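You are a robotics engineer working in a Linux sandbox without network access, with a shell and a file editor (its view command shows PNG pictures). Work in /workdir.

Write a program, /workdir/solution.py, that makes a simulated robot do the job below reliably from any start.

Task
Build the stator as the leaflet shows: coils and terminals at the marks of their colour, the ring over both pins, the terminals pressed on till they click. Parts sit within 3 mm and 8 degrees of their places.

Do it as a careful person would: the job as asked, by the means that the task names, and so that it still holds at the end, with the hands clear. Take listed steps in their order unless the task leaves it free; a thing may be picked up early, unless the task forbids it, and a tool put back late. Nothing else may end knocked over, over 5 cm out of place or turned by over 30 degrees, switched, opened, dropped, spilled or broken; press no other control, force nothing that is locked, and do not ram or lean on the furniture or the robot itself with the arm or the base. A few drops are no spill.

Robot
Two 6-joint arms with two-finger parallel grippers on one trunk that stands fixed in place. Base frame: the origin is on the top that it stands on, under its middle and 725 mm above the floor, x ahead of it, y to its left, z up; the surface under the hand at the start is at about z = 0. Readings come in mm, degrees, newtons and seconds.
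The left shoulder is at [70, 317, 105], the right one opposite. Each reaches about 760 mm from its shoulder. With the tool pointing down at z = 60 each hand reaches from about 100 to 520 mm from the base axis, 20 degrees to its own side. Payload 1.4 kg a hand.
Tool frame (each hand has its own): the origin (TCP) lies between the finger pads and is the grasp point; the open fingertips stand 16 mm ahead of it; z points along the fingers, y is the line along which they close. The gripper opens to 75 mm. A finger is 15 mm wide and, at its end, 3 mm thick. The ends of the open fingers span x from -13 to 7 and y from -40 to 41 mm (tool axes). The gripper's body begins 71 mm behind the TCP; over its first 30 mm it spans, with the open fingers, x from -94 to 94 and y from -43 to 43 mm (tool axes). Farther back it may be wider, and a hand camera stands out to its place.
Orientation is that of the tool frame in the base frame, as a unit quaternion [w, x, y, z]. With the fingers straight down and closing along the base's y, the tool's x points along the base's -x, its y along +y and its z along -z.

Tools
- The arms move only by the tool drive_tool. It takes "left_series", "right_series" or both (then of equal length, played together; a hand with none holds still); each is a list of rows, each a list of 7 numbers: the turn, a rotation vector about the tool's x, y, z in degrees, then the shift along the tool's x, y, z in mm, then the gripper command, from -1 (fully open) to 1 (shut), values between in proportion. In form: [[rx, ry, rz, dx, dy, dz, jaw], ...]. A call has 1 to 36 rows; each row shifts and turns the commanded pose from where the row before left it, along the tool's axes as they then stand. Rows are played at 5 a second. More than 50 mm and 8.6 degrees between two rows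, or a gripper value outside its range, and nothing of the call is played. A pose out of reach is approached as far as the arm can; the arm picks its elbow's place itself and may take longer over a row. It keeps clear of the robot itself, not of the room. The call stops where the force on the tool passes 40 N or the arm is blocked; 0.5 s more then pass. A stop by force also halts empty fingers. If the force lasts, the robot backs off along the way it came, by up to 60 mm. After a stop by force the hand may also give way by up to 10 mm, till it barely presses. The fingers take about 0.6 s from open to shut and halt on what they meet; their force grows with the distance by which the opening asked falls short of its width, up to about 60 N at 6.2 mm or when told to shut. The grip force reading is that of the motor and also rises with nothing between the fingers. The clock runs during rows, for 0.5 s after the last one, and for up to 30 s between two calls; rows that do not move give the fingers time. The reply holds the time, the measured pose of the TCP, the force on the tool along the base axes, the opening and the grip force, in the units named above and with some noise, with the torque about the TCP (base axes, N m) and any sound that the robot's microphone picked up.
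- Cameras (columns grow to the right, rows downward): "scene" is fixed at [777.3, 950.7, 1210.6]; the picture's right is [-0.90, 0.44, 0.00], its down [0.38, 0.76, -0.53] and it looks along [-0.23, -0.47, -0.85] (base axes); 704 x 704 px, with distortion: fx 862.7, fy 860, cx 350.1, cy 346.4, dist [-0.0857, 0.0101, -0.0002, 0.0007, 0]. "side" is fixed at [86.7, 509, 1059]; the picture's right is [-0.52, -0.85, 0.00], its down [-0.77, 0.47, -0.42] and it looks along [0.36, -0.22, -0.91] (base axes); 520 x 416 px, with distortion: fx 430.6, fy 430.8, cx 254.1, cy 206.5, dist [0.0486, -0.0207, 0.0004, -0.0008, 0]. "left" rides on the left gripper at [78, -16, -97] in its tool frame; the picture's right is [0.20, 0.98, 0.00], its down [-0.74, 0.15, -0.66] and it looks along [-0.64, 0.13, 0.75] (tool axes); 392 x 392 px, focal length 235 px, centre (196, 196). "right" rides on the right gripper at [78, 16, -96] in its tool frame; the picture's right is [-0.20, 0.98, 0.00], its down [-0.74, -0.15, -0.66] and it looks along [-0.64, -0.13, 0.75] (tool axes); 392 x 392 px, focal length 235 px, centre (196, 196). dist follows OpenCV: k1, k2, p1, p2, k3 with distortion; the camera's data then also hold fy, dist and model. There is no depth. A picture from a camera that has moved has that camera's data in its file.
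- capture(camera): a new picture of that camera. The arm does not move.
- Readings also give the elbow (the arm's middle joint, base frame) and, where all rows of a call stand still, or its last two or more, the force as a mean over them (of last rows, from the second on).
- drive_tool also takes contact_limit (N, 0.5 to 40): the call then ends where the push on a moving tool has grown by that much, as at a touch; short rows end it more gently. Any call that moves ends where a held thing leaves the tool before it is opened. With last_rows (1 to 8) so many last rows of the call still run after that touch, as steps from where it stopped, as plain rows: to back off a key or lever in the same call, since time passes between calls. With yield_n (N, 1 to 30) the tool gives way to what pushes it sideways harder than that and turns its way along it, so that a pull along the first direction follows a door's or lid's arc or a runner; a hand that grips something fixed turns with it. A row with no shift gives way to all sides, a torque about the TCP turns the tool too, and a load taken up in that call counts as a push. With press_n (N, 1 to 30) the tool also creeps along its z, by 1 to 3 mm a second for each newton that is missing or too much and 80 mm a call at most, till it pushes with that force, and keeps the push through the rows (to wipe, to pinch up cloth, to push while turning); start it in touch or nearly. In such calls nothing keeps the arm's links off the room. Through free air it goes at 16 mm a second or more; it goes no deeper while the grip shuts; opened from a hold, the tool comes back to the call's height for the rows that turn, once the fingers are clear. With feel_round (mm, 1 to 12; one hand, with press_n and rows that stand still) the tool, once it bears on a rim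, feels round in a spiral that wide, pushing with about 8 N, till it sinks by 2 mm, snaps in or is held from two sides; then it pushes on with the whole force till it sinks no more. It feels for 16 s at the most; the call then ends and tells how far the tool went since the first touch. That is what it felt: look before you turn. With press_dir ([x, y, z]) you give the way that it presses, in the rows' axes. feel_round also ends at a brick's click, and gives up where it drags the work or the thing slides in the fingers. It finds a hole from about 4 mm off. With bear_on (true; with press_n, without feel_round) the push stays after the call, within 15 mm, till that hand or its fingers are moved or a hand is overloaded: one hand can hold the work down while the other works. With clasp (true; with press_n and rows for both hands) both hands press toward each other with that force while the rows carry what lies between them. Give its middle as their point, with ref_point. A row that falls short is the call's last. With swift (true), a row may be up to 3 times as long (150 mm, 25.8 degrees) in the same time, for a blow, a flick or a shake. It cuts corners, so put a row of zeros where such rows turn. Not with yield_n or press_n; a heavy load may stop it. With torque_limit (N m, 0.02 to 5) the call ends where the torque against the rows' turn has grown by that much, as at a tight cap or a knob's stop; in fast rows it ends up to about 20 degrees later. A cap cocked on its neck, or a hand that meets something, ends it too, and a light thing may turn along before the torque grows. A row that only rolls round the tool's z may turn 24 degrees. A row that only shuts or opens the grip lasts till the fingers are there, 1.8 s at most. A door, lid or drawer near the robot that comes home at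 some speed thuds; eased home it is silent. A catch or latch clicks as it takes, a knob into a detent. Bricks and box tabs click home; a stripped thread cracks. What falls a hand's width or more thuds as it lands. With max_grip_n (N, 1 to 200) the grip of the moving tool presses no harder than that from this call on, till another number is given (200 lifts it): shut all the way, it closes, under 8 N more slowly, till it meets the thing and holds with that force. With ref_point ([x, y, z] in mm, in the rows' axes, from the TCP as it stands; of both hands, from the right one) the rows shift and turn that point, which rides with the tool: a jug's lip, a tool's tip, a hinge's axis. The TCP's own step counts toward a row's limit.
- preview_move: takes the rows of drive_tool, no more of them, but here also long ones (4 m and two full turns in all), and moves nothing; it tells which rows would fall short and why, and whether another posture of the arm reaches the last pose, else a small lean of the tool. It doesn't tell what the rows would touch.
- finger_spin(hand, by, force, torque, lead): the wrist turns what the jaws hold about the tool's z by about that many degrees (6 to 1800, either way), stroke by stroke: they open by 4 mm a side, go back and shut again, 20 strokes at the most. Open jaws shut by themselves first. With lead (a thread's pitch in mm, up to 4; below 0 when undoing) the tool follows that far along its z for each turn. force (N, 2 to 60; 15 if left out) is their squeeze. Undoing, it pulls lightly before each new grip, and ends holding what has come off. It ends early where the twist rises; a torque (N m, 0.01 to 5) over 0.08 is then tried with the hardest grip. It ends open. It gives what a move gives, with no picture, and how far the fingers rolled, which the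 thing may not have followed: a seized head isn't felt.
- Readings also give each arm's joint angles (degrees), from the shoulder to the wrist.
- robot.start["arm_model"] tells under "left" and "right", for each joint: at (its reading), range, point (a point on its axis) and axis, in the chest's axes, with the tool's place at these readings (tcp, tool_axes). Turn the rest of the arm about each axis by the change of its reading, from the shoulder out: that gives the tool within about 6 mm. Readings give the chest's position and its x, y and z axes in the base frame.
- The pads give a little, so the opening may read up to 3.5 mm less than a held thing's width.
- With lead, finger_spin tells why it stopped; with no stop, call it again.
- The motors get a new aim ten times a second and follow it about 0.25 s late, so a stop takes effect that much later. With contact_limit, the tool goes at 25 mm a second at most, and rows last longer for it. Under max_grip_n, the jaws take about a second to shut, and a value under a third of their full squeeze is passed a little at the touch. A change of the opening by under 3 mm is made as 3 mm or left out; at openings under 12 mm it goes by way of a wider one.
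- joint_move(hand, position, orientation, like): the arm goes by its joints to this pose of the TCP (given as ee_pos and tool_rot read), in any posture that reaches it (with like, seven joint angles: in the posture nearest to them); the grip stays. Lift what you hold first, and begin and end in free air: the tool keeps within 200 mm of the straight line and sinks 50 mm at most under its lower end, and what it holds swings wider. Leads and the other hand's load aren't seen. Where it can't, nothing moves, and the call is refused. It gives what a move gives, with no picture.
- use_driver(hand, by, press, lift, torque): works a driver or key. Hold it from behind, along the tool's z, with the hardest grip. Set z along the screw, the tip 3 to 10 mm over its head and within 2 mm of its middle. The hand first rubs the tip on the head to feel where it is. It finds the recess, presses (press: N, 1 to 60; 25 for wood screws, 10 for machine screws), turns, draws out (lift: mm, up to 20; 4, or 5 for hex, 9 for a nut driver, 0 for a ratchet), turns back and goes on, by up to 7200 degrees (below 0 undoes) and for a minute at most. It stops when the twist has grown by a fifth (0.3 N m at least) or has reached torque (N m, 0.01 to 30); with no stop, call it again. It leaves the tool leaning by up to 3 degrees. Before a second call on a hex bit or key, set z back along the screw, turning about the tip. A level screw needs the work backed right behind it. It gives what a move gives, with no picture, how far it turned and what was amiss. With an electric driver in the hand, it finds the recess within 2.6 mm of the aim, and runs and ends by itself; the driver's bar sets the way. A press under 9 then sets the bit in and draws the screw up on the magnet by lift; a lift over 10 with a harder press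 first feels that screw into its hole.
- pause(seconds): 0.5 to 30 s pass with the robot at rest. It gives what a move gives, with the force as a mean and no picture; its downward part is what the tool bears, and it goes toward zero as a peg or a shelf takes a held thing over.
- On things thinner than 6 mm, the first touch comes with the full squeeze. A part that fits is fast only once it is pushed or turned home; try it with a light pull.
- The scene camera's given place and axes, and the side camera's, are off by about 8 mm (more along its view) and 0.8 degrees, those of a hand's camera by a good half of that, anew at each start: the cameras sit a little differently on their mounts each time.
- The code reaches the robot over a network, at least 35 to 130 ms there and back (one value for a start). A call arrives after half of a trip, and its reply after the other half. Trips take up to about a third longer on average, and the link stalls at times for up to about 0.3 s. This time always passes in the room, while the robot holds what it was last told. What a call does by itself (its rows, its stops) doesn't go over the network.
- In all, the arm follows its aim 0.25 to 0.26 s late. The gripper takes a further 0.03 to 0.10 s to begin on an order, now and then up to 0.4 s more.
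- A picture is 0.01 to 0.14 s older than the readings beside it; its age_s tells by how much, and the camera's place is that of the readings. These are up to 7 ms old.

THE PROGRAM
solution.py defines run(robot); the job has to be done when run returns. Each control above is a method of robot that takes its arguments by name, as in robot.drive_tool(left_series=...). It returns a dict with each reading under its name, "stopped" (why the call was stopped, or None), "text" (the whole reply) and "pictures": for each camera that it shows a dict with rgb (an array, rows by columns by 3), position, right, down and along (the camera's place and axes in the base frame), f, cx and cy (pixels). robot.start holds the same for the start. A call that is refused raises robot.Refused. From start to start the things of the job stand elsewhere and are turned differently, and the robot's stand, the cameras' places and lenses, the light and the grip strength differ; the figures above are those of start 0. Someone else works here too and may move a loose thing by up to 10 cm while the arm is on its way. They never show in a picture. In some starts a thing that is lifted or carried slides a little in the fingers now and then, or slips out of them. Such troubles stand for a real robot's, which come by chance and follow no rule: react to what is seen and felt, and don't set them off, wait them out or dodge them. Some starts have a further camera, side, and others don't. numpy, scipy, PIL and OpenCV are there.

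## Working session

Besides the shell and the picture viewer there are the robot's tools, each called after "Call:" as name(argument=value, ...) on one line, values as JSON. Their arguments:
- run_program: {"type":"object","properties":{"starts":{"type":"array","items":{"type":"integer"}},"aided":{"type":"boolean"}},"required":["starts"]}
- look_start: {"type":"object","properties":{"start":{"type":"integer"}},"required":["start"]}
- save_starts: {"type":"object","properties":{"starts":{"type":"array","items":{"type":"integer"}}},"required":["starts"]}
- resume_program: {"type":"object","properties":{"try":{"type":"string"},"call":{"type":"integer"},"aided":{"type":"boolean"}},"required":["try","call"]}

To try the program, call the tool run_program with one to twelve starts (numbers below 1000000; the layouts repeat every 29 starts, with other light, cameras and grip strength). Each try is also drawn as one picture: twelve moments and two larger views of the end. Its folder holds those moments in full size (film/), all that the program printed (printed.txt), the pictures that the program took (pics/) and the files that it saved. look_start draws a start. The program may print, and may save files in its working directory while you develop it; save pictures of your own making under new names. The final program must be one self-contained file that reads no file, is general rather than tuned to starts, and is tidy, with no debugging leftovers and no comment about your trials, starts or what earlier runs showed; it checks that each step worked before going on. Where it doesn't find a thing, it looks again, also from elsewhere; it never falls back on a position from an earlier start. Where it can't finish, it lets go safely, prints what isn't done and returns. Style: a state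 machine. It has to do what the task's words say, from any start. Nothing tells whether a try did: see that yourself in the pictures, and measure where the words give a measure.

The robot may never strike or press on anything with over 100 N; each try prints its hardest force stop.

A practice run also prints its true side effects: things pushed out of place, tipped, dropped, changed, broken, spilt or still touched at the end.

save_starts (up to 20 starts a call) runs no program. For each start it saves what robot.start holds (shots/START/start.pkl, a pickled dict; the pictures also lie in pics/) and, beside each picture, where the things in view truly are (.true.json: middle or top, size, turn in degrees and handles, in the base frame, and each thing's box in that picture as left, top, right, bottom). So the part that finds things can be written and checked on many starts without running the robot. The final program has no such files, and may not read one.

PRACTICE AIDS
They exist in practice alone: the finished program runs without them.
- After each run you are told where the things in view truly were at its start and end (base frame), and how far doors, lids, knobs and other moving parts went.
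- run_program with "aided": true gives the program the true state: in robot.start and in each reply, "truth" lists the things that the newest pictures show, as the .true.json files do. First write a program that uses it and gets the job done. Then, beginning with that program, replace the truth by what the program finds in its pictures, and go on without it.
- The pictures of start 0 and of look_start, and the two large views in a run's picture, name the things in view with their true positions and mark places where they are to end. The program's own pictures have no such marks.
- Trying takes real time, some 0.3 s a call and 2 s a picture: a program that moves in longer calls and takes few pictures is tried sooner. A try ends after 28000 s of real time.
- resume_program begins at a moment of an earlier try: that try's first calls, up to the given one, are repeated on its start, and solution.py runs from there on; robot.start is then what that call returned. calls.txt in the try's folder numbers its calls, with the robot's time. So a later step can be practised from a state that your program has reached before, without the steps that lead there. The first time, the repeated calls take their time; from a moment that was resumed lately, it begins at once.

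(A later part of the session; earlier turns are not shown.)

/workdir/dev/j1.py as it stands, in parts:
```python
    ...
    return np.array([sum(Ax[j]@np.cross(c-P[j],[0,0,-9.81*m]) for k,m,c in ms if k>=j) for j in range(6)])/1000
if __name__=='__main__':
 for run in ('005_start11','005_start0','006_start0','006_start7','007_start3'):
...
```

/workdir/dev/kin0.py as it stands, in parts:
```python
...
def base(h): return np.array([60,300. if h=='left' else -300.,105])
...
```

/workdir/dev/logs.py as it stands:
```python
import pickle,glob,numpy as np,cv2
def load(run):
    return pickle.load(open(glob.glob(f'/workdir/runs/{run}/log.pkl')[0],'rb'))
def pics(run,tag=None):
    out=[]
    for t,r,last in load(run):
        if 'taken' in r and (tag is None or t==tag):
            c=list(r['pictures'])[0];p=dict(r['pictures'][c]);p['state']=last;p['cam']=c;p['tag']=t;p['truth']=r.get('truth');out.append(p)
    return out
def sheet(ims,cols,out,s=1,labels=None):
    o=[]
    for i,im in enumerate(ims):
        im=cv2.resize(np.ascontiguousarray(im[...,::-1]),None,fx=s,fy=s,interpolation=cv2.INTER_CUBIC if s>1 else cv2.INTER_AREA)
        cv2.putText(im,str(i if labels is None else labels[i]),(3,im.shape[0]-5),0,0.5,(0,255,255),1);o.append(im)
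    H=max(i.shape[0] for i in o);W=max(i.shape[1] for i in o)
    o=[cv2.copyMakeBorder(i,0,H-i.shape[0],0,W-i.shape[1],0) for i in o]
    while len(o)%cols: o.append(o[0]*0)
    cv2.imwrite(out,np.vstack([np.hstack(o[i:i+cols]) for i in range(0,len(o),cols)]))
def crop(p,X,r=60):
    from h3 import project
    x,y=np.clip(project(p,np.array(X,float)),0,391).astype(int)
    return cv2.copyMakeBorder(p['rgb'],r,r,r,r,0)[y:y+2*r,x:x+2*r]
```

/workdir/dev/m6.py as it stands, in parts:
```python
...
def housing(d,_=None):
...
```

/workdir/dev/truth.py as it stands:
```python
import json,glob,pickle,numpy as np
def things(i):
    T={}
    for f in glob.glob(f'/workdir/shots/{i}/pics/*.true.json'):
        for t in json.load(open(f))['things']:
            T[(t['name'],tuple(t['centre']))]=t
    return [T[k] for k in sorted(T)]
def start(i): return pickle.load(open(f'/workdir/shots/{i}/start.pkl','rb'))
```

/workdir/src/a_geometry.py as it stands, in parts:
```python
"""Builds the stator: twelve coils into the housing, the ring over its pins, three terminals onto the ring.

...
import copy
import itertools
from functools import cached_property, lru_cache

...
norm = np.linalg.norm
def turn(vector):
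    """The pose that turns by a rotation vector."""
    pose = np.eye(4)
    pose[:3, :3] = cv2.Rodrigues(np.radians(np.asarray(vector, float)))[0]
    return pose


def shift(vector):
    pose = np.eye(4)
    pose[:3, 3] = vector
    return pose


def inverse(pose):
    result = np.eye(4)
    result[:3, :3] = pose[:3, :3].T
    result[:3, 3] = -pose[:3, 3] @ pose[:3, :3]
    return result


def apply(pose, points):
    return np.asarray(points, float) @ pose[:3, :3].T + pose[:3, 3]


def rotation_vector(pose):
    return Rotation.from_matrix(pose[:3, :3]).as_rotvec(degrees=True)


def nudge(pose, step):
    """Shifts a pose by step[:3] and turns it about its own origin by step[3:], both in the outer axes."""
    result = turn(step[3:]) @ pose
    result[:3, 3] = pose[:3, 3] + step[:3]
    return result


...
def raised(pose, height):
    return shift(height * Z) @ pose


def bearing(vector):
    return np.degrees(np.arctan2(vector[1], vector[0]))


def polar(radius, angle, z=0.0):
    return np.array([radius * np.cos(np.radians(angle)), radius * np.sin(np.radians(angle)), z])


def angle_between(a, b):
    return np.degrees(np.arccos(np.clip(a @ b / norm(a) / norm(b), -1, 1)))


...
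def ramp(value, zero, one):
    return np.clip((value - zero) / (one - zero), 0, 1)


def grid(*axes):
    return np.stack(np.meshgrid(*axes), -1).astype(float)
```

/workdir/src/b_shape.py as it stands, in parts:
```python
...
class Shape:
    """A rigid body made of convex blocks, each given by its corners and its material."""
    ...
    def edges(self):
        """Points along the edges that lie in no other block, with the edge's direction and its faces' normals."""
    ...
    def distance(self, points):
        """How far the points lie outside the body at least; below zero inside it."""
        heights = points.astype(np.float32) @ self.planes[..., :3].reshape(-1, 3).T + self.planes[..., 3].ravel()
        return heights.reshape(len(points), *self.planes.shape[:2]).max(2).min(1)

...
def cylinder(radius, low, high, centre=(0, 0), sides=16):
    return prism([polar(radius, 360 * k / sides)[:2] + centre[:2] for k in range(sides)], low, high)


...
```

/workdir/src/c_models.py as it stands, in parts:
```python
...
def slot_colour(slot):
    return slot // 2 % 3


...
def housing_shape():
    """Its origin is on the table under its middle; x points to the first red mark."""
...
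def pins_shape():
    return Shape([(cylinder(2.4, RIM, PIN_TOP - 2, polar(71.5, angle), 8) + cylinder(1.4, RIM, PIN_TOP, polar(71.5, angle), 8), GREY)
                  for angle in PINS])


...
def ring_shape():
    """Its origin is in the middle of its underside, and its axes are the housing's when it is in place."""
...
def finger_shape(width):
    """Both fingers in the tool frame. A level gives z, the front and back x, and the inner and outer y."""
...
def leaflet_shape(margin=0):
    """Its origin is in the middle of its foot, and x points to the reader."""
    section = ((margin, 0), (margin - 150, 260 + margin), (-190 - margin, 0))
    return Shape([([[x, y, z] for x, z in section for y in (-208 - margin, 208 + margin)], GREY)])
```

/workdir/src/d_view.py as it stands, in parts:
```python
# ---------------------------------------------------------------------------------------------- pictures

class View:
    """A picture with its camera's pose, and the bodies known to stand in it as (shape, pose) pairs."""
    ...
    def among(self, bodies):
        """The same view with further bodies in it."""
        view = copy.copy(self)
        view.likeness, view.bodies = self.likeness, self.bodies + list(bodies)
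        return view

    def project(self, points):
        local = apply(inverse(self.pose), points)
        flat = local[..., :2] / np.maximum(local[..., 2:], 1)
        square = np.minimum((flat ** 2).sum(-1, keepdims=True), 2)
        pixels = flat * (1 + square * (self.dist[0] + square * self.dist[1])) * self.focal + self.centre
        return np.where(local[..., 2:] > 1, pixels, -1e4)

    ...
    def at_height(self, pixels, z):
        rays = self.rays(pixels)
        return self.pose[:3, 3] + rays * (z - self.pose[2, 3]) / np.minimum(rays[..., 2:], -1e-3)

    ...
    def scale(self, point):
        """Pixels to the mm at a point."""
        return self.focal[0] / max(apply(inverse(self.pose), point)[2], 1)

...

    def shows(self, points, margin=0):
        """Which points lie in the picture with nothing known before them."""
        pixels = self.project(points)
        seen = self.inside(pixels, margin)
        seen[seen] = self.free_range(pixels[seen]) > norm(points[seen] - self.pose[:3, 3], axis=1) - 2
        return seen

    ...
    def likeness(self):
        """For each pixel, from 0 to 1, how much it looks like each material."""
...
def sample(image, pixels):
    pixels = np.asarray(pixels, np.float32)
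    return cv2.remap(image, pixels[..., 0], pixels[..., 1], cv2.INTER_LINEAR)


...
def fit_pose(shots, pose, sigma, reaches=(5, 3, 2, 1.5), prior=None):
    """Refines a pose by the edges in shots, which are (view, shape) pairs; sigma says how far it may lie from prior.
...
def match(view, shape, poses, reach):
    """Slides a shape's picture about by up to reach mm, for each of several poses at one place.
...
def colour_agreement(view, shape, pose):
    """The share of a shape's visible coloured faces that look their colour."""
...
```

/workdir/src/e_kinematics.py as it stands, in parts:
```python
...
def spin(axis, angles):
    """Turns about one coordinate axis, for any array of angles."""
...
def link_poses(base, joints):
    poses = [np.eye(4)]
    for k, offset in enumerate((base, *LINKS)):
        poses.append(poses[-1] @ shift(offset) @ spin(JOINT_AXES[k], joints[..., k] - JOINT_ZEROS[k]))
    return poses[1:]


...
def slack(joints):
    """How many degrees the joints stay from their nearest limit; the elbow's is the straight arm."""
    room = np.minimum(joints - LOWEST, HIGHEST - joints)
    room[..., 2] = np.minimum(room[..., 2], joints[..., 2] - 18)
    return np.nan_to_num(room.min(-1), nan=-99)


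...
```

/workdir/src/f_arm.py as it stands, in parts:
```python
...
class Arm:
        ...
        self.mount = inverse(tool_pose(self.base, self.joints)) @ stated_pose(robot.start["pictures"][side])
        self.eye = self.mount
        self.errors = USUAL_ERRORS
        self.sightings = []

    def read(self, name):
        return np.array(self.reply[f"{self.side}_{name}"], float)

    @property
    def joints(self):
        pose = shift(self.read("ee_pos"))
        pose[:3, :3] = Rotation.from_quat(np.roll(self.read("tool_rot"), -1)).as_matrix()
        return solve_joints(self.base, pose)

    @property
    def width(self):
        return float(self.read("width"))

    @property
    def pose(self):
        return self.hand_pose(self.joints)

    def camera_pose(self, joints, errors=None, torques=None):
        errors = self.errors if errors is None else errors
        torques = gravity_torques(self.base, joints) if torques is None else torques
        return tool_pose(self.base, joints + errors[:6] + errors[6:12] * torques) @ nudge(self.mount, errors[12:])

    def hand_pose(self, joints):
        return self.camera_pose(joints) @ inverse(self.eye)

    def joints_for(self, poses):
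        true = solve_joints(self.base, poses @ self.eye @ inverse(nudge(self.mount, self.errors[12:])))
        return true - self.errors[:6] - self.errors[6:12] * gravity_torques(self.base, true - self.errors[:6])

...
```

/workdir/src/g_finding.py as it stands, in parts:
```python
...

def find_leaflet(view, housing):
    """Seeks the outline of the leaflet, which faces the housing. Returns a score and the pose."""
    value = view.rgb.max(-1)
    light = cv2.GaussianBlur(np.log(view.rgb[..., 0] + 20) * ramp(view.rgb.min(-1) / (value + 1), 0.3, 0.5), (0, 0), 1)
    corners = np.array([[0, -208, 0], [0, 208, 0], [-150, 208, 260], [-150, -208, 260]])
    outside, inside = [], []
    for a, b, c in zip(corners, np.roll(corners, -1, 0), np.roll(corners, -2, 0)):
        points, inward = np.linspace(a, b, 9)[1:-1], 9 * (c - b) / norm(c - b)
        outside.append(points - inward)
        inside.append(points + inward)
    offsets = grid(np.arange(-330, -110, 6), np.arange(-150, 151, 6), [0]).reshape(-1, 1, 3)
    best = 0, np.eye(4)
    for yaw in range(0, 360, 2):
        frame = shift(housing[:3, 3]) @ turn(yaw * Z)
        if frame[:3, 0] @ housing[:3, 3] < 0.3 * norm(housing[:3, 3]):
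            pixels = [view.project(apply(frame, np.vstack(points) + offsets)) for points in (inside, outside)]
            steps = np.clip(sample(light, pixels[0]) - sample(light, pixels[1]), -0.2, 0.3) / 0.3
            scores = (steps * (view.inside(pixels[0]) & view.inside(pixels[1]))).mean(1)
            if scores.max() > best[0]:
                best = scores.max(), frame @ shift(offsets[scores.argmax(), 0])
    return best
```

View /workdir/v/a.png

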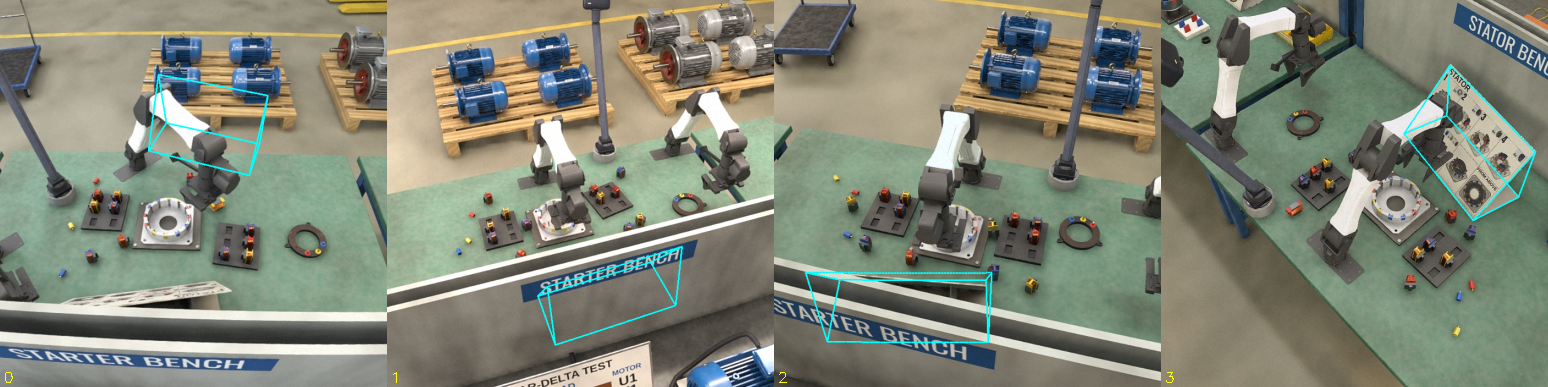

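```bash
cd /workdir; python3 - <<'E'
s=open('/workdir/src/g_finding.py').read()
s=s[:s.index("def find_leaflet")]+'''def find_leaflet(views, housing):
    """Seeks the outline of the leaflet, which faces the housing from beyond it. Returns a score and the pose."""
    corners = np.array([[0, -208, 0], [0, 208, 0], [-150, 208, 260], [-150, -208, 260]])
    outline = [(np.linspace(a, b, 9)[1:-1], 8 * (c - b) / norm(c - b))
               for a, b, c in zip(corners, np.roll(corners, -1, 0), np.roll(corners, -2, 0))]
    sides = [np.vstack([points + side * inward for points, inward in outline]) for side in (1, -1)]
    offsets = grid(np.arange(-330, -100, 6), np.arange(-200, 201, 6), [0]).reshape(-1, 1, 3)
    lights = []
    for view in views:
        paper = np.log(view.rgb[..., 0] + 20) * ramp(view.rgb.min(-1) / (view.rgb.max(-1) + 1), 0.3, 0.5)
        lights.append(np.dstack([cv2.GaussianBlur(paper, (0, 0), 1), view.clear]))
    best = 0, np.eye(4)
    for yaw in range(0, 360, 2):
        frame = shift(housing[:3, 3]) @ turn(yaw * Z)
        if frame[:3, 0] @ housing[:3, 3] < 0.3 * norm(housing[:3, 3]):
            scores = 0
            for view, light in zip(views, lights):
                inside, outside = (sample(light, view.project(apply(frame, points + offsets))) for points in sides)
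                scores += ((np.clip(inside[..., 0] - outside[..., 0], -0.1, 0.3) - 0.08) * inside[..., 1] * outside[..., 1]).sum(1)
            if scores.max() > best[0]:
                best = scores.max(), frame @ shift(offsets[scores.argmax(), 0])
    return best


@dataclass(eq=False)
class Part:
    kind: str
    colour: int
    pose: np.ndarray
    detail: float = 0.0
    quality: float = 0.0
    placed: bool = False
    failures: int = 0

    @property
    def shape(self):
        return ring_shape() if self.kind == "ring" else {"coil": coil_shape, "terminal": terminal_shape}[self.kind](self.colour)

    @property
    def place(self):
        return self.pose[:3, 3]

    def __str__(self):
        return "ring" if self.kind == "ring" else f"{COLOURS[self.colour]} {self.kind}"


# The directions in a part's own axes that can point up when it rests, the usual ones first.
RESTS = {"coil": ([Z], [X, -X, [0.26, 0.97, 0], [0.26, -0.97, 0], [-0.83, 0.55, 0], [-0.83, -0.55, 0], -Z]),
         "terminal": ([X, Z], []), "ring": ([Z], [])}


def resting(shape, up, place, yaws, support=0.0):
    """The poses, one for each yaw, of a shape that rests at a place with a direction of its own pointing up."""
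    up = np.array(up) / norm(up)
    tip = turn(180 * X if up[2] < -0.99 else angle_between(up, Z) * np.cross(up, Z) / max(norm(np.cross(up, Z)), 1e-9))
    return shift([*place[:2], support - (shape.corners @ up).min()]) @ spin(2, np.array(yaws, float)) @ tip


def refined(view, part, sigma=(6, 6, 5, 3, 3, 12), reaches=(4, 2.5, 1.5)):
    """The part as the view's edges place it, with a quality of zero if the view doesn't bear it out."""
    pose, share, length = fit_pose([(view, part.shape)], part.pose, sigma, reaches)
    agreement = colour_agreement(view, part.shape, pose)
    sound = share > 0.25 and agreement > 0.4 and length > 25 * view.scale(pose[:3, 3])
    return replace(part, pose=pose, detail=view.scale(pose[:3, 3]), quality=sound * length * share * agreement)


def identify(view, colour, pixel):
    """The coil or terminal that best explains the colour at a pixel, or None."""
    found = []
    for rarity, kind in itertools.product((0, 1), ("terminal", "coil")):
        shape = Part(kind, colour, None).shape
        for up in RESTS[kind][rarity]:
            height = resting(shape, up, (0, 0), [0])[0, 2, 3] + 2 * (kind == "coil")
            yaws = [0] if kind == "terminal" and up[2] else range(0, 360, 15)
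            poses = resting(shape, up, view.at_height(pixel, height), yaws, 2 * (kind == "coil"))
            matches = match(view, shape, poses, 0.6 * shape.radius)
            other = next((item for item in matches if norm(rotation_vector(item[1] @ inverse(matches[0][1]))) > 100), None)
            found += [(item[0] * (1 - 0.1 * rarity), Part(kind, colour, item[1])) for item in (matches[0], other) if item]
    found.sort(key=lambda item: -item[0])
    coils, terminals = ([part for score, part in found if part.kind == kind and score > 60] for kind in ("coil", "terminal"))
    best = max((refined(view, part) for part in coils[:5] + terminals[:2]), key=lambda part: part.quality, default=None)
    return best if best and best.quality else None


def colour_spots(view):
    """The patches of part colours that no known body explains, as (colour, pixel), the largest first."""
    spots = []
    for colour in COLOURS:
        mask = np.uint8((view.likeness[..., colour] > 0.5) & (view.clear > 0))
        count, labels = cv2.connectedComponents(cv2.dilate(mask, np.ones((5, 5))))
        for label in range(1, count):
            pixels = np.argwhere((labels == label) & (mask > 0))[:, ::-1]
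            place = view.at_height(pixels.mean(0), 20)
            area = len(pixels) / view.scale(place) ** 2
            if len(pixels) > 12 and 50 < area < 3000 and norm(place - view.pose[:3, 3]) < 600:
                spots.append((area, colour, pixels.mean(0)))
    return [spot[1:] for spot in sorted(spots, key=lambda spot: -spot[0])]


def identify_ring(view, spots):
    """The ring, if two of the spots are discs on it, or None."""
    found = []
    for (first, a), (second, b) in itertools.combinations(spots, 2):
        discs = [polar(51, POSTS[colour]) for colour in (first, second)]
        a, b = view.at_height([a, b], 12) * [1, 1, 0]
        if first != second and abs(norm(b - a) - norm(discs[1] - discs[0])) < 7:
            pose = shift((a + b) / 2) @ turn((bearing(b - a) - bearing(discs[1] - discs[0])) * Z) @ shift(-(discs[0] + discs[1]) / 2)
            score, pose = match(view, ring_shape(), [nudge(pose, np.array([0, 0, 0, 0, 0, yaw])) for yaw in (-4, 0, 4)], 10)[0]
            if score > 900:
                found.append(refined(view, Part("ring", RED, pose), (6, 6, 4, 2, 2, 6), (6, 4, 2.5, 1.5)))
    best = max(found, key=lambda part: part.quality, default=None)
    return best if best and best.quality > 100 * best.detail else None
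'''
open('/workdir/src/g_finding.py','w').write(s)
s=open('/workdir/src/d_view.py').read()
s=s.replace('''    def shows(self,''','''    @property
    def clear(self):
        """For each pixel, 1 where no known body is seen in it or next to it, else 0."""
        covered = np.zeros(self.rgb.shape[:2], np.uint8)
        for shape, pose in self.bodies:
            for corners, _ in shape.blocks:
                pixels = self.project(apply(pose, corners))
                pixels = pixels[pixels[:, 0] != -1e4].clip(-3000, 3000)
                if len(pixels) > 2:
                    cv2.fillConvexPoly(covered, cv2.convexHull(np.int32(pixels.round())), 1)
        return np.float32(1 - cv2.dilate(covered, np.ones((7, 7))))

    def shows(self,''')
open('/workdir/src/d_view.py','w').write(s)
s=open('/workdir/src/a_geometry.py').read()
s=s.replace("from functools","from dataclasses import dataclass, replace\nfrom functools")
s=s.replace('''    result = np.eye(4)
    result[:3, :3] = pose[:3, :3].T
    result[:3, 3] = -pose[:3, 3] @ pose[:3, :3]
    return result''','''    return np.linalg.inv(pose)''')
open('/workdir/src/a_geometry.py','w').write(s)
E
cat > src/h_world.py <<'E'
# ---------------------------------------------------------------------------------------------- the bench

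MAP_LOW, MAP_HIGH = np.array([-400, -1152]), np.array([1008, 1152])
GROUND_CELL, HEIGHT_CELL = 8, 2


class World:
    """What is known of the bench: housing, leaflet, parts, the idle arm, and where the top is bare."""

    def __init__(self):
        self.housing = self.leaflet = None
        self.parts = []
        self.idle_arm = []
        cells = grid(*(np.arange(low, high, GROUND_CELL) + GROUND_CELL / 2 for low, high in zip(MAP_LOW, MAP_HIGH)))
        self.cells = np.dstack([cells, np.zeros(cells.shape[:2])])
        self.seen, self.green, self.blue, self.detail = np.zeros((4, *cells.shape[:2]), np.float32)

    def bodies(self, *but):
        fixed = [(housing_shape(), self.housing), (pins_shape(), self.housing), (leaflet_shape(6), self.leaflet)]
        return [body for body in fixed if body[1] is not None] + [(part.shape, part.pose) for part in self.parts if part not in but]

    def loose(self, kind, colour=None):
        return [part for part in self.parts if part.kind == kind and not part.placed and colour in (None, part.colour)]

    def observe(self, view, held=None):
        """Brings the loose parts and the map of the top up to date."""
        for part in [part for part in self.parts if not part.placed and part is not held]:
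            own = view.among(self.bodies(part))
            if view.scale(part.place) > max(0.6, 0.8 * part.detail) and own.shows(apply(part.pose, part.shape.middles), 8).mean() > 0.8:
                self.update(part, self.track(own, part))
        tried = []
        while True:
            own = view.among(self.bodies())
            spots = colour_spots(own)
            found = None if tried or any(part.kind == "ring" for part in self.parts) else identify_ring(own, spots)
            spots = [spot for spot in spots if all(norm(spot[1] - pixel) > 6 for pixel in tried)]
            if not found and spots:
                tried.append(spots[0][1])
                found = identify(own, *spots[0])
            if found:
                self.add(found)
            elif not spots:
                break
        self.map_ground(own)

    @staticmethod
    def track(view, part):
        poses = [nudge(part.pose, np.array([0, 0, 0, 0, 0, yaw])) for yaw in (0, -8, 8)]
        found = refined(view, replace(part, pose=match(view, part.shape, poses, 12)[0][1]))
        return found if found.quality else None

    def update(self, part, found):
        if found:
            part.kind, part.pose, part.detail, part.quality = found.kind, found.pose, found.detail, found.quality
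        else:
            self.parts.remove(part)

    def add(self, found):
        """Takes in a part, unless a better sighting stands in its place."""
        rivals = [part for part in self.parts if part.shape.distance(apply(inverse(part.pose) @ found.pose, found.shape.middles)).min() < 0
                  or found.shape.distance(apply(inverse(found.pose) @ part.pose, part.shape.middles)).min() < 0]
        if -12 < found.place[2] < 120 and all(not part.placed and part.quality < found.quality for part in rivals):
            self.parts = [part for part in self.parts if part not in rivals] + [found]

    def map_ground(self, view):
        looks = sample(np.dstack([view.likeness[..., TABLE], view.likeness[..., BLUE], view.clear]), view.project(self.cells))
        offsets = self.cells - view.pose[:3, 3]
        detail = looks[..., 2] * view.focal[0] * np.sqrt(abs(offsets[..., 2]) / norm(offsets, axis=-1) ** 3)
        self.detail = np.maximum(self.detail, detail)
        self.seen += detail ** 3
        self.green += detail ** 3 * looks[..., 0]
        self.blue += detail ** 3 * looks[..., 1]

    def ground_heights(self):
        """Trays and plates count as low steps, a blue bin as a high one."""
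        def patches(mask):
            return cv2.morphologyEx(np.uint8(mask & (self.seen > 0.01)), cv2.MORPH_OPEN, np.ones((4, 4)), borderValue=0)

        clutter = patches(self.green < 0.3 * self.seen)
        tall = cv2.dilate(patches(self.blue > 0.5 * self.seen), np.ones((5, 5)))
        return np.maximum(12 * clutter, 80 * tall).astype(np.float32)

    def room(self):
        """For each cell, the mm to the nearest one that wasn't seen to be bare."""
        bare = np.uint8((self.seen > 0.01) & (self.green > 0.5 * self.seen))
        return GROUND_CELL * cv2.distanceTransform(cv2.medianBlur(bare, 3), cv2.DIST_L2, 5)


class Obstacles:
    """The heights of all that stands on the bench, grown sideways by three margins."""

    MARGINS = (2, 8, 16)

    def __init__(self, world, *but):
        heights = cv2.resize(world.ground_heights(), None, None, *[GROUND_CELL / HEIGHT_CELL] * 2, cv2.INTER_NEAREST)
        blocks = [apply(pose, corners) for shape, pose in world.bodies(*but) if pose is not world.leaflet for corners, _ in shape.blocks]
        blocks += [apply(world.housing, box(-100, 100, -100, 100, 0, 8)), apply(world.housing, box(-82, 82, -82, 82, 0, FLOOR))]
        blocks += [cylinder(45, 0, 110), cylinder(25, 0, 900), *world.idle_arm]
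        if world.leaflet is not None:
            blocks += [apply(world.leaflet, box(-200, 10 - 0.58 * z, -218, 218, 0, z + 20)) for z in range(0, 270, 20)]
        for corners in sorted(map(np.array, blocks), key=lambda corners: corners[:, 2].max()):
            outline = cv2.convexHull(np.int32(16 * ((corners[:, :2] - MAP_LOW) / HEIGHT_CELL - 0.5)))
            x, y, columns, rows = cv2.boundingRect(outline // 16)
            window = heights[max(y, 0):max(y + rows + 1, 0), max(x, 0):max(x + columns + 1, 0)]
            if window.size:
                layer = cv2.fillConvexPoly(np.zeros_like(window), outline - [16 * max(x, 0), 16 * max(y, 0)], corners[:, 2].max(), shift=4)
                np.maximum(window, layer, out=window)
        self.maps = [heights] + [cv2.dilate(heights, cv2.getStructuringElement(cv2.MORPH_ELLIPSE, (margin + 1,) * 2))
                                 for margin in self.MARGINS]

    def depth(self, poses, points, level):
        """For each pose, how deep its points dip into the heights at worst; below zero they are clear."""
        world = np.float32(poses[..., :3, :3]) @ np.float32(points.T) + np.float32(poses[..., :3, 3:])
        columns, rows = (((world[..., k, :] - MAP_LOW[k]) / HEIGHT_CELL).astype(int).clip(0, size - 1)
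                         for k, size in enumerate(self.maps[level].shape[::-1]))
        return (self.maps[level][rows, columns] - world[..., 2, :]).max(-1)
E
cat > src/i_planning.py <<'E'
# ---------------------------------------------------------------------------------------------- planning


def skin(corners, spacing):
    """Points along the edges of a block."""
    return Shape([(corners, DARK)], spacing).edges[:, 0]


def tube(start, end, radius):
    start, end = np.array(start, float), np.array(end, float)
    across = np.linalg.svd([end - start])[2][1:]
    rim = np.array([polar(radius, angle)[:2] for angle in range(0, 360, 45)]) @ across
    return (np.linspace(start, end, int(norm(end - start) / 22) + 2)[:, None] + rim).reshape(-1, 3)


@lru_cache(None)
def tip_points(width):
    return np.vstack([skin(corners, 3) for corners, _ in finger_shape(width).blocks[::3]])


@lru_cache(None)
def hand_points(width):
    """The hand without its fingertips, with the camera on its stalk on either side."""
    fins = [skin(corners, 10) for index, (corners, _) in enumerate(finger_shape(width).blocks) if index % 3]
    heels = [skin(box(-92, 8, side * width / 2, side * (width / 2 + 25), -70, -60), 14) for side in (-1, 1)]
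    return np.vstack([*fins, *heels, skin(box(-96, 14, -46, 46, -101, -64), 14), tube([-44, 0, -100], [-44, 0, -190], 34),
                      tube([-10, 0, -135], [70, 0, -105], 14), tube([78, -30, -100], [78, 30, -100], 17)])


LINK_POINTS = {2: tube([0, 0, 0], [245, 0, 60], 40), 3: tube([0, 0, 20], [0, 0, -95], 40)}
OWN_BODY = ((0, [0, 0, -105], [10, 0, 0], 48), (1, [0, 0, 0], [0, 0, 264], 42), (2, [0, 0, 30], [170, 0, 55], 36))


def self_depth(arm, joints, points):
    """How deep points of the hand dip into the arm's own foot, upper arm and forearm."""
    links, hand, depths = link_poses(arm.base, joints), arm.hand_pose(joints), []
    for link, start, end, radius in OWN_BODY:
        poses, axis = shift(-np.array(start)) @ inverse(links[link]) @ hand, np.subtract(end, start)
        local = points @ np.swapaxes(poses[..., :3, :3], -1, -2) + poses[..., None, :3, 3]
        along = np.clip(local @ axis / (axis @ axis), 0, 1)
        depths.append(radius - norm(local - along[..., None] * axis, axis=-1).min(-1))
    return np.max(depths, 0)


def arm_depth(arm, obstacles, joints, width, level):
    """How deep the arm without its fingertips dips into the obstacles, or into itself."""
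    links, points = link_poses(arm.base, joints), hand_points(round(width))
    depths = [obstacles.depth(links[link], own, 3) + 10 for link, own in LINK_POINTS.items()]
    return np.max([*depths, obstacles.depth(arm.hand_pose(joints), points, level) + 3 * level, self_depth(arm, joints, points[::3]) + 4], 0)


def travel_depth(arm, obstacles, joints, width, load=None):
    """Like arm_depth for the whole arm and the points of its load, with the margins for travel."""
    points = tip_points(round(width))[::3] if load is None else np.vstack([tip_points(round(width))[::3], load])
    return np.max([arm_depth(arm, obstacles, joints, width, 3), obstacles.depth(arm.hand_pose(joints), points, 2) + 6,
                   self_depth(arm, joints, points) + 8], 0)


FOLDS = np.array([[-14, 106, 84], [4, 88, 84], [-15, 85, 70], [-10, 60, 80]])


def plan_path(arm, obstacles, goal, width, load=None):
    """A path of joint angles to the goal that is at least as clear as its ends, or None."""
    start = arm.aim
    at_start, at_goal = np.maximum(travel_depth(arm, obstacles, np.array([start, goal]), width, load), 0) + 0.5

    @lru_cache(None)
    def clear(a, b):
        line = np.linspace(stops[a], stops[b], int(abs(stops[b] - stops[a]) @ [0.7, 0.7, 0.7, 0.5, 0.5, 0.2]) + 2)
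        return (travel_depth(arm, obstacles, line, width, load) <= max(at_start * (a == 0), at_goal * (b == 1), 0.5)).all()

    def lifted(joints):
        straight = [arm.joints_for(raised(arm.hand_pose(joints), height)) for height in (25, 60)]
        return straight + [joints - [0, *lift, 0, 0] for lift in ([4, 2, 0], [10, 4, -4], [18, 8, -5])]

    stops = [start, goal, *lifted(start), *lifted(goal)]
    stops += [np.array([end[0], *fold, 0, roll]) for end in (start, goal) for fold in FOLDS for roll in (end[5], (start[5] + goal[5]) / 2)]
    stops = stops[:2] + [joints for joints in stops[2:] if slack(joints) > 1]
    queue, done = [(0, 0, [0])], set()
    while queue:
        _, length, path = heapq.heappop(queue)
        last = path[-1]
        if last not in done and (last == 0 or clear(path[-2], last)):
            if last == 1:
                return [stops[index] for index in path[1:]]
            done.add(last)
            for index in set(range(len(stops))) - done:
                step, rest = (norm((stops[index] - stops[other]) * [1, 1, 1, 1, 1, 0.5]) for other in (last, 1))
                heapq.heappush(queue, (length + step + 3 + rest, length + step + 3, path + [index]))
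    return None


@dataclass(eq=False)
class Grasp:
    """The hand's pose in a part's frame, the part's width there, and what speaks against it."""
    pose: np.ndarray
    width: float
    cost: float
    final: bool

    @property
    def opening(self):
        return round(self.width + 14)


def pinches(point, closing, towards, leans, depth, width, cost=0.0, final=()):
    """Grasps that shut along closing on a point, depth from the fingertips; they point at towards, leaned about closing."""
    grasps = []
    for lean, flip in itertools.product(leans, (1, -1)):
        pose = shift(point)
        along = apply(turn(lean * np.array(closing)), towards)
        pose[:3, :3] = np.transpose([np.cross(flip * np.array(closing), along), flip * np.array(closing), along])
        grasps.append(Grasp(pose @ shift([-0.6, 0, depth - 16]), width, cost, lean in final))
    return grasps


@lru_cache(None)
def grasps_of(kind):
    if kind == "terminal":
        leans = (0, 15, 30, 45, 52, 60, 70, 80, 90, 105, 120, 135, 150)
        return pinches([0, 0, 0.5], Y, -Z, leans, 4.5, 15, final=leans[:-4])
    if kind == "ring":
        return [grasp for angle in range(-240, 91, 15) if not 30 < angle % 360 < 150
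                for grasp in pinches(polar(51, angle, 6.5), polar(1, angle), -Z, (0, -15, 15, -28, 28, -40, 40), 4, 22,
                                     abs(angle + 75) / 40, (0, -15, 15) if abs(angle + 75) < 50 else ())]
    around = range(-180, 180, 15)
    return (pinches([-5.2, 0, 21.5], X, -Z, range(-60, 61, 10), 5, 18.6, final=(-10, 0, 10))
            + pinches([3.1, 0, 20.5], Y, -Z, range(-40, 41, 10), 5, 28.8, 1.5)
            + pinches([0, 0, 4], X, -Z, [lean for lean in around if 40 < abs(lean) < 140], 5, 35, 1)
            + pinches([9, 0, 4], Y, -Z, [lean for lean in around if 40 < abs(lean) < 140], 5, 32.6, 1)
            + pinches([-5.2, 0, -21.5], X, Z, range(-45, 46, 15), 4, 18.6, 1))


HOVER = 32


def grasp_costs(arm, obstacles, poses, grasps, spare=14):
    """What it costs to have each grasp on a part in each pose, with the fingers spare mm wider; infinite where it can't be."""
    hands = poses[:, None] @ np.array([grasp.pose for grasp in grasps])
    leans = np.degrees(np.arccos(np.clip(-hands[..., 2, 2], -1, 1)))
    costs = (leans / 35) ** 2 + [grasp.cost for grasp in grasps]
    costs[(leans > 80) | (abs(hands[..., 2, 1]) > 0.35)] = np.inf
    some = np.isfinite(costs)
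    joints, room = np.zeros((*costs.shape, 6)), np.zeros(costs.shape)
    joints[some] = arm.joints_for(hands[some])
    room[some] = np.minimum(slack(joints[some]), slack(arm.joints_for(raised(hands[some], HOVER))) + 1)
    costs += np.where(room > 3, ramp(room, 10, 3), np.inf)
    widths = np.array([round(grasp.width + spare) for grasp in grasps])
    for width in set(widths):
        some = np.isfinite(costs) & (widths == width)
        if some.any():
            tips = [obstacles.depth(hands[some], tip_points(width), level) for level in (0, 1, 2)]
            rest = [arm_depth(arm, obstacles, joints[some], width, level) for level in (1, 2)]
            costs[some] += np.where((tips[0] > 1) | (rest[0] > 0), np.inf, 2 * (tips[1] > 1) + 0.5 * (tips[2] > 1) + 3 * (rest[1] > 0))
    return costs


@dataclass
class Move:
    """Take a part with a grasp and bring it to a pose: the goal of that index, or a stop on the way if that is None."""
    grasp: Grasp
    pose: np.ndarray
    goal: int
    cost: float


def free_spots(world, arm, obstacles, part, count=6):
    """Bare places within easy reach where a part can be set down, spread over the bench."""
    reach = norm(world.cells[..., :2] - arm.base[:2], axis=-1)
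    swing = np.degrees(np.arctan2(*(world.cells[..., k] - arm.base[k] for k in (1, 0))))
    standing = cv2.resize(obstacles.maps[0], reach.shape[::-1], interpolation=cv2.INTER_AREA) > 1
    room = np.minimum(world.room(), GROUND_CELL * cv2.distanceTransform(np.uint8(~standing), cv2.DIST_L2, 5))
    room -= 80 if part.kind == "ring" else 26
    merit = np.minimum(room, 70) - abs(reach - 320) / 5 - norm(world.cells - world.housing[:3, 3], axis=-1) / 12
    merit[(room < 10) | (reach < 200) | (reach > 480) | (abs(swing) > 125)] = -np.inf
    spots = []
    while len(spots) < count and np.isfinite(merit.max()):
        spots.append(world.cells.reshape(-1, 3)[merit.argmax()])
        merit[norm(world.cells - spots[-1], axis=-1) < 70] = -np.inf
    return spots


def plan_move(world, arm, part, goals, detours=True):
    """The first move of the cheapest way, with two stops at most, to bring a part to one of the goal poses; or None."""
    obstacles, grasps = Obstacles(world, part), grasps_of(part.kind)
    start = grasp_costs(arm, obstacles, part.pose[None], grasps)[0]
    ends = grasp_costs(arm, obstacles, goals, grasps, 5) + [0 if grasp.final else np.inf for grasp in grasps]
    ends[(goals[:, None] @ np.array([grasp.pose for grasp in grasps]) @ arm.eye)[..., 2, 2] > -0.45] = np.inf
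    goal, grasp = np.unravel_index((start + ends).argmin(), ends.shape)
    best = Move(grasps[grasp], goals[goal], goal, start[grasp] + ends[goal, grasp])
    spots = free_spots(world, arm, obstacles, part) if detours and best.cost > 5 and np.isfinite(start.min()) else []
    if spots:
        ups = {"coil": [Z, *([] if part.pose[2, 2] > 0.9 else [part.pose[2, :3], X])], "terminal": [X], "ring": [Z]}[part.kind]
        stops = np.vstack([resting(part.shape, up, spot, range(0, 360, 20)) for spot in spots for up in ups])
        costs = grasp_costs(arm, obstacles, stops, grasps) + 2
        onward = (costs + ends.min(0)).min(1)
        onward = np.minimum(onward, (costs + (costs + onward[:, None]).min(0)).min(1))
        totals = start + costs + onward[:, None]
        stop, grasp = np.unravel_index(totals.argmin(), totals.shape)
        if totals.min() < best.cost:
            best = Move(grasps[grasp], stops[stop], None, totals.min())
    return best if np.isfinite(best.cost) else None


def slot_pose(slot, lift=0.0):
    """A coil's pose in the housing's frame."""
    return turn(30 * slot * Z) @ shift([52.6, 0, FLOOR + 25.5 + lift])


def post_pose(colour, lift=0.0):
    """A terminal's pose in the ring's frame."""
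    return shift(polar(51, POSTS[colour], RING_TOP - COIL_TOP + 14 + lift))


def idle_blocks(arm):
    links = link_poses(arm.base, arm.aim)
    parts = [apply(links[link], tube(start, end, radius)) for link, start, end, radius in OWN_BODY]
    return parts + [apply(links[link], points) for link, points in LINK_POINTS.items()] + [apply(arm.hand_pose(arm.aim), hand_points(40))]
E
sed -i 's/^import itertools/import heapq\nimport itertools/' src/a_geometry.py
cd dev; cat > p1.py <<'E'
from viz import *
from logs import sheet
import truth,pickle,time,sys
W=pickle.load(open('W.pkl','rb'))
def world(i):
    s=truth.start(i)
    class R: start=s
    w=World();sc,H,_,_=max(W[i],key=lambda a:a[0]);_,H2,_,L=max(W[i],key=lambda a:a[2])
    if (inverse(H)@L)[1,3]>0: H=H@turn(180*Z)
    w.housing=H;w.leaflet=shift(H[:3,3]-H2[:3,3])@L
    arms=sorted((Arm(R,h) for h in('left','right')),key=lambda a:norm(a.base-H[:3,3]))
    o=arms[1];o.aim=np.array([50*np.sign(o.base[1]),*FOLDS[0],0,0]);w.idle_arm=idle_blocks(o)
    for t in truth.things(i):
        n=t['name'].split();k=n[-1]
        if k not in('coil','ring','terminal'): continue
        c=0 if k=='ring' else ['red','yellow','blue'].index(n[0]);p=Part(k,c,None);x=np.array(t['centre']);h=t['foot_top_z'][1]-t['foot_top_z'][0]
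        if k=='ring': p.pose=shift([*x[:2],0])@turn(t['yaw']*Z)@shift([-7,0,0])@turn(180*Z)
        elif k=='terminal': p.pose=resting(p.shape,X if h<20 else Z,x,[t['yaw']+180])[0]
        else: p.pose=resting(p.shape,Z if h>45 else (-X if h>34 else [.26,.97,0]),x,[t['yaw']],max(0,t['foot_top_z'][0]))[0]
        w.parts.append(p)
    for c,(_,Hc,_,_) in zip(('scene','side'),W[i]):
        v=View(s['pictures'][c]);v.pose=shift(H[:3,3]-Hc[:3,3])@v.pose;v.focal=v.focal;v=v.among(w.bodies());w.map_ground(v)
    return w,arms[0]
if __name__=='__main__':
  for i in map(int,sys.argv[1:]) if sys.argv[1:] else range(29):
    w,a=world(i);t=time.time();out=[]
    for c in range(3):
        slots=[k for k in range(12) if slot_colour(k)==c]
        while slots and w.loose('coil',c):
            G=np.array([w.housing@slot_pose(k,4) for k in slots])
            M=[(plan_move(w,a,p,G,False),p) for p in w.loose('coil',c)];M=[m for m in M if m[0] and m[0].cost<5]
            m,p=min(M,key=lambda m:m[0].cost) if M else (plan_move(w,a,w.loose('coil',c)[0],G),w.loose('coil',c)[0])
            n=0
            while m and m.goal is None and n<4: out.append('s%.0f'%m.cost);p.pose=m.pose;m=plan_move(w,a,p,G);n+=1
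            if not m or m.goal is None: out.append('FAIL(%d,%d r%d)'%(*p.place[:2],norm(p.place[:2]-a.base[:2])));k=slots.pop()
            else: k=slots.pop(m.goal);out.append('%.0f'%m.cost)
            p.pose=w.housing@slot_pose(k);p.placed=True
    ring=w.housing@shift(COIL_TOP*Z)
    for p in w.loose('ring')+sorted(w.loose('terminal'),key=lambda p:p.colour!=1):
        G=ring[None] if p.kind=='ring' else ring@post_pose(p.colour,3)@spin(2,np.arange(0,360,15.))
        m=plan_move(w,a,p,G);n=0;out.append('|')
        while m and m.goal is None and n<4: out.append('s%.0f'%m.cost);p.pose=m.pose;m=plan_move(w,a,p,G);n+=1
        out.append('FAIL(r%d)'%norm(p.place[:2]-a.base[:2]) if not m or m.goal is None else '%.0f'%m.cost);p.pose=G[0];p.placed=True
    print(i,' '.join(out),'%.0fs'%(time.time()-t),flush=True)
E
python3 p1.py 0 3 5 7
```

```text
0 0 0 3 s8 2 0 0 4 s7 0 0 0 2 s5 0 | s12 0 | s8 4 | s15 4 | 4 4s
3 0 1 s4 0 s6 2 0 0 0 1 0 0 0 s5 0 | FAIL(r597) | FAIL(r501) | s8 4 | 4 3s
5 0 0 s8 1 s7 2 0 0 1 4 0 0 s4 0 s6 0 | 2 | 4 | FAIL(r743) | s9 4 3s
7 0 0 1 2 0 0 1 s14 1 0 0 0 s4 0 | 1 | FAIL(r437) | FAIL(r466) | FAIL(r235) 3s
```

```bash
cd /workdir; ls; wc -l src/*.py dev/*.py; ls runs | head -50
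```

```text
dev
pics
runs
shots
solution.py
src
start0
v
    89 src/a_geometry.py
    82 src/b_shape.py
    93 src/c_models.py
   239 src/d_view.py
    67 src/e_kinematics.py
   130 src/f_arm.py
   149 src/g_finding.py
   116 src/h_world.py
   218 src/i_planning.py
     3 dev/S.py
     3 dev/build.py
    14 dev/c1.py
    10 dev/cam.py
     4 dev/crop.py
    29 dev/explib.py
    47 dev/f1.py
    54 dev/h1.py
    33 dev/h2.py
    36 dev/h3.py
    25 dev/j1.py
    72 dev/kin0.py
    22 dev/logs.py
    38 dev/m1.py
    46 dev/m2.py
    47 dev/m3.py
    28 dev/m4.py
    14 dev/m5.py
    18 dev/m6.py
    10 dev/mont.py
    44 dev/p1.py
    11 dev/rec.py
     9 dev/t.py
     8 dev/truth.py
    51 dev/viz.py
  1859 total
003_start0
005_start0
005_start11
006_start0
006_start3
006_start7
007_start3
008_start3
009_start3
010_start3
011_start3
```

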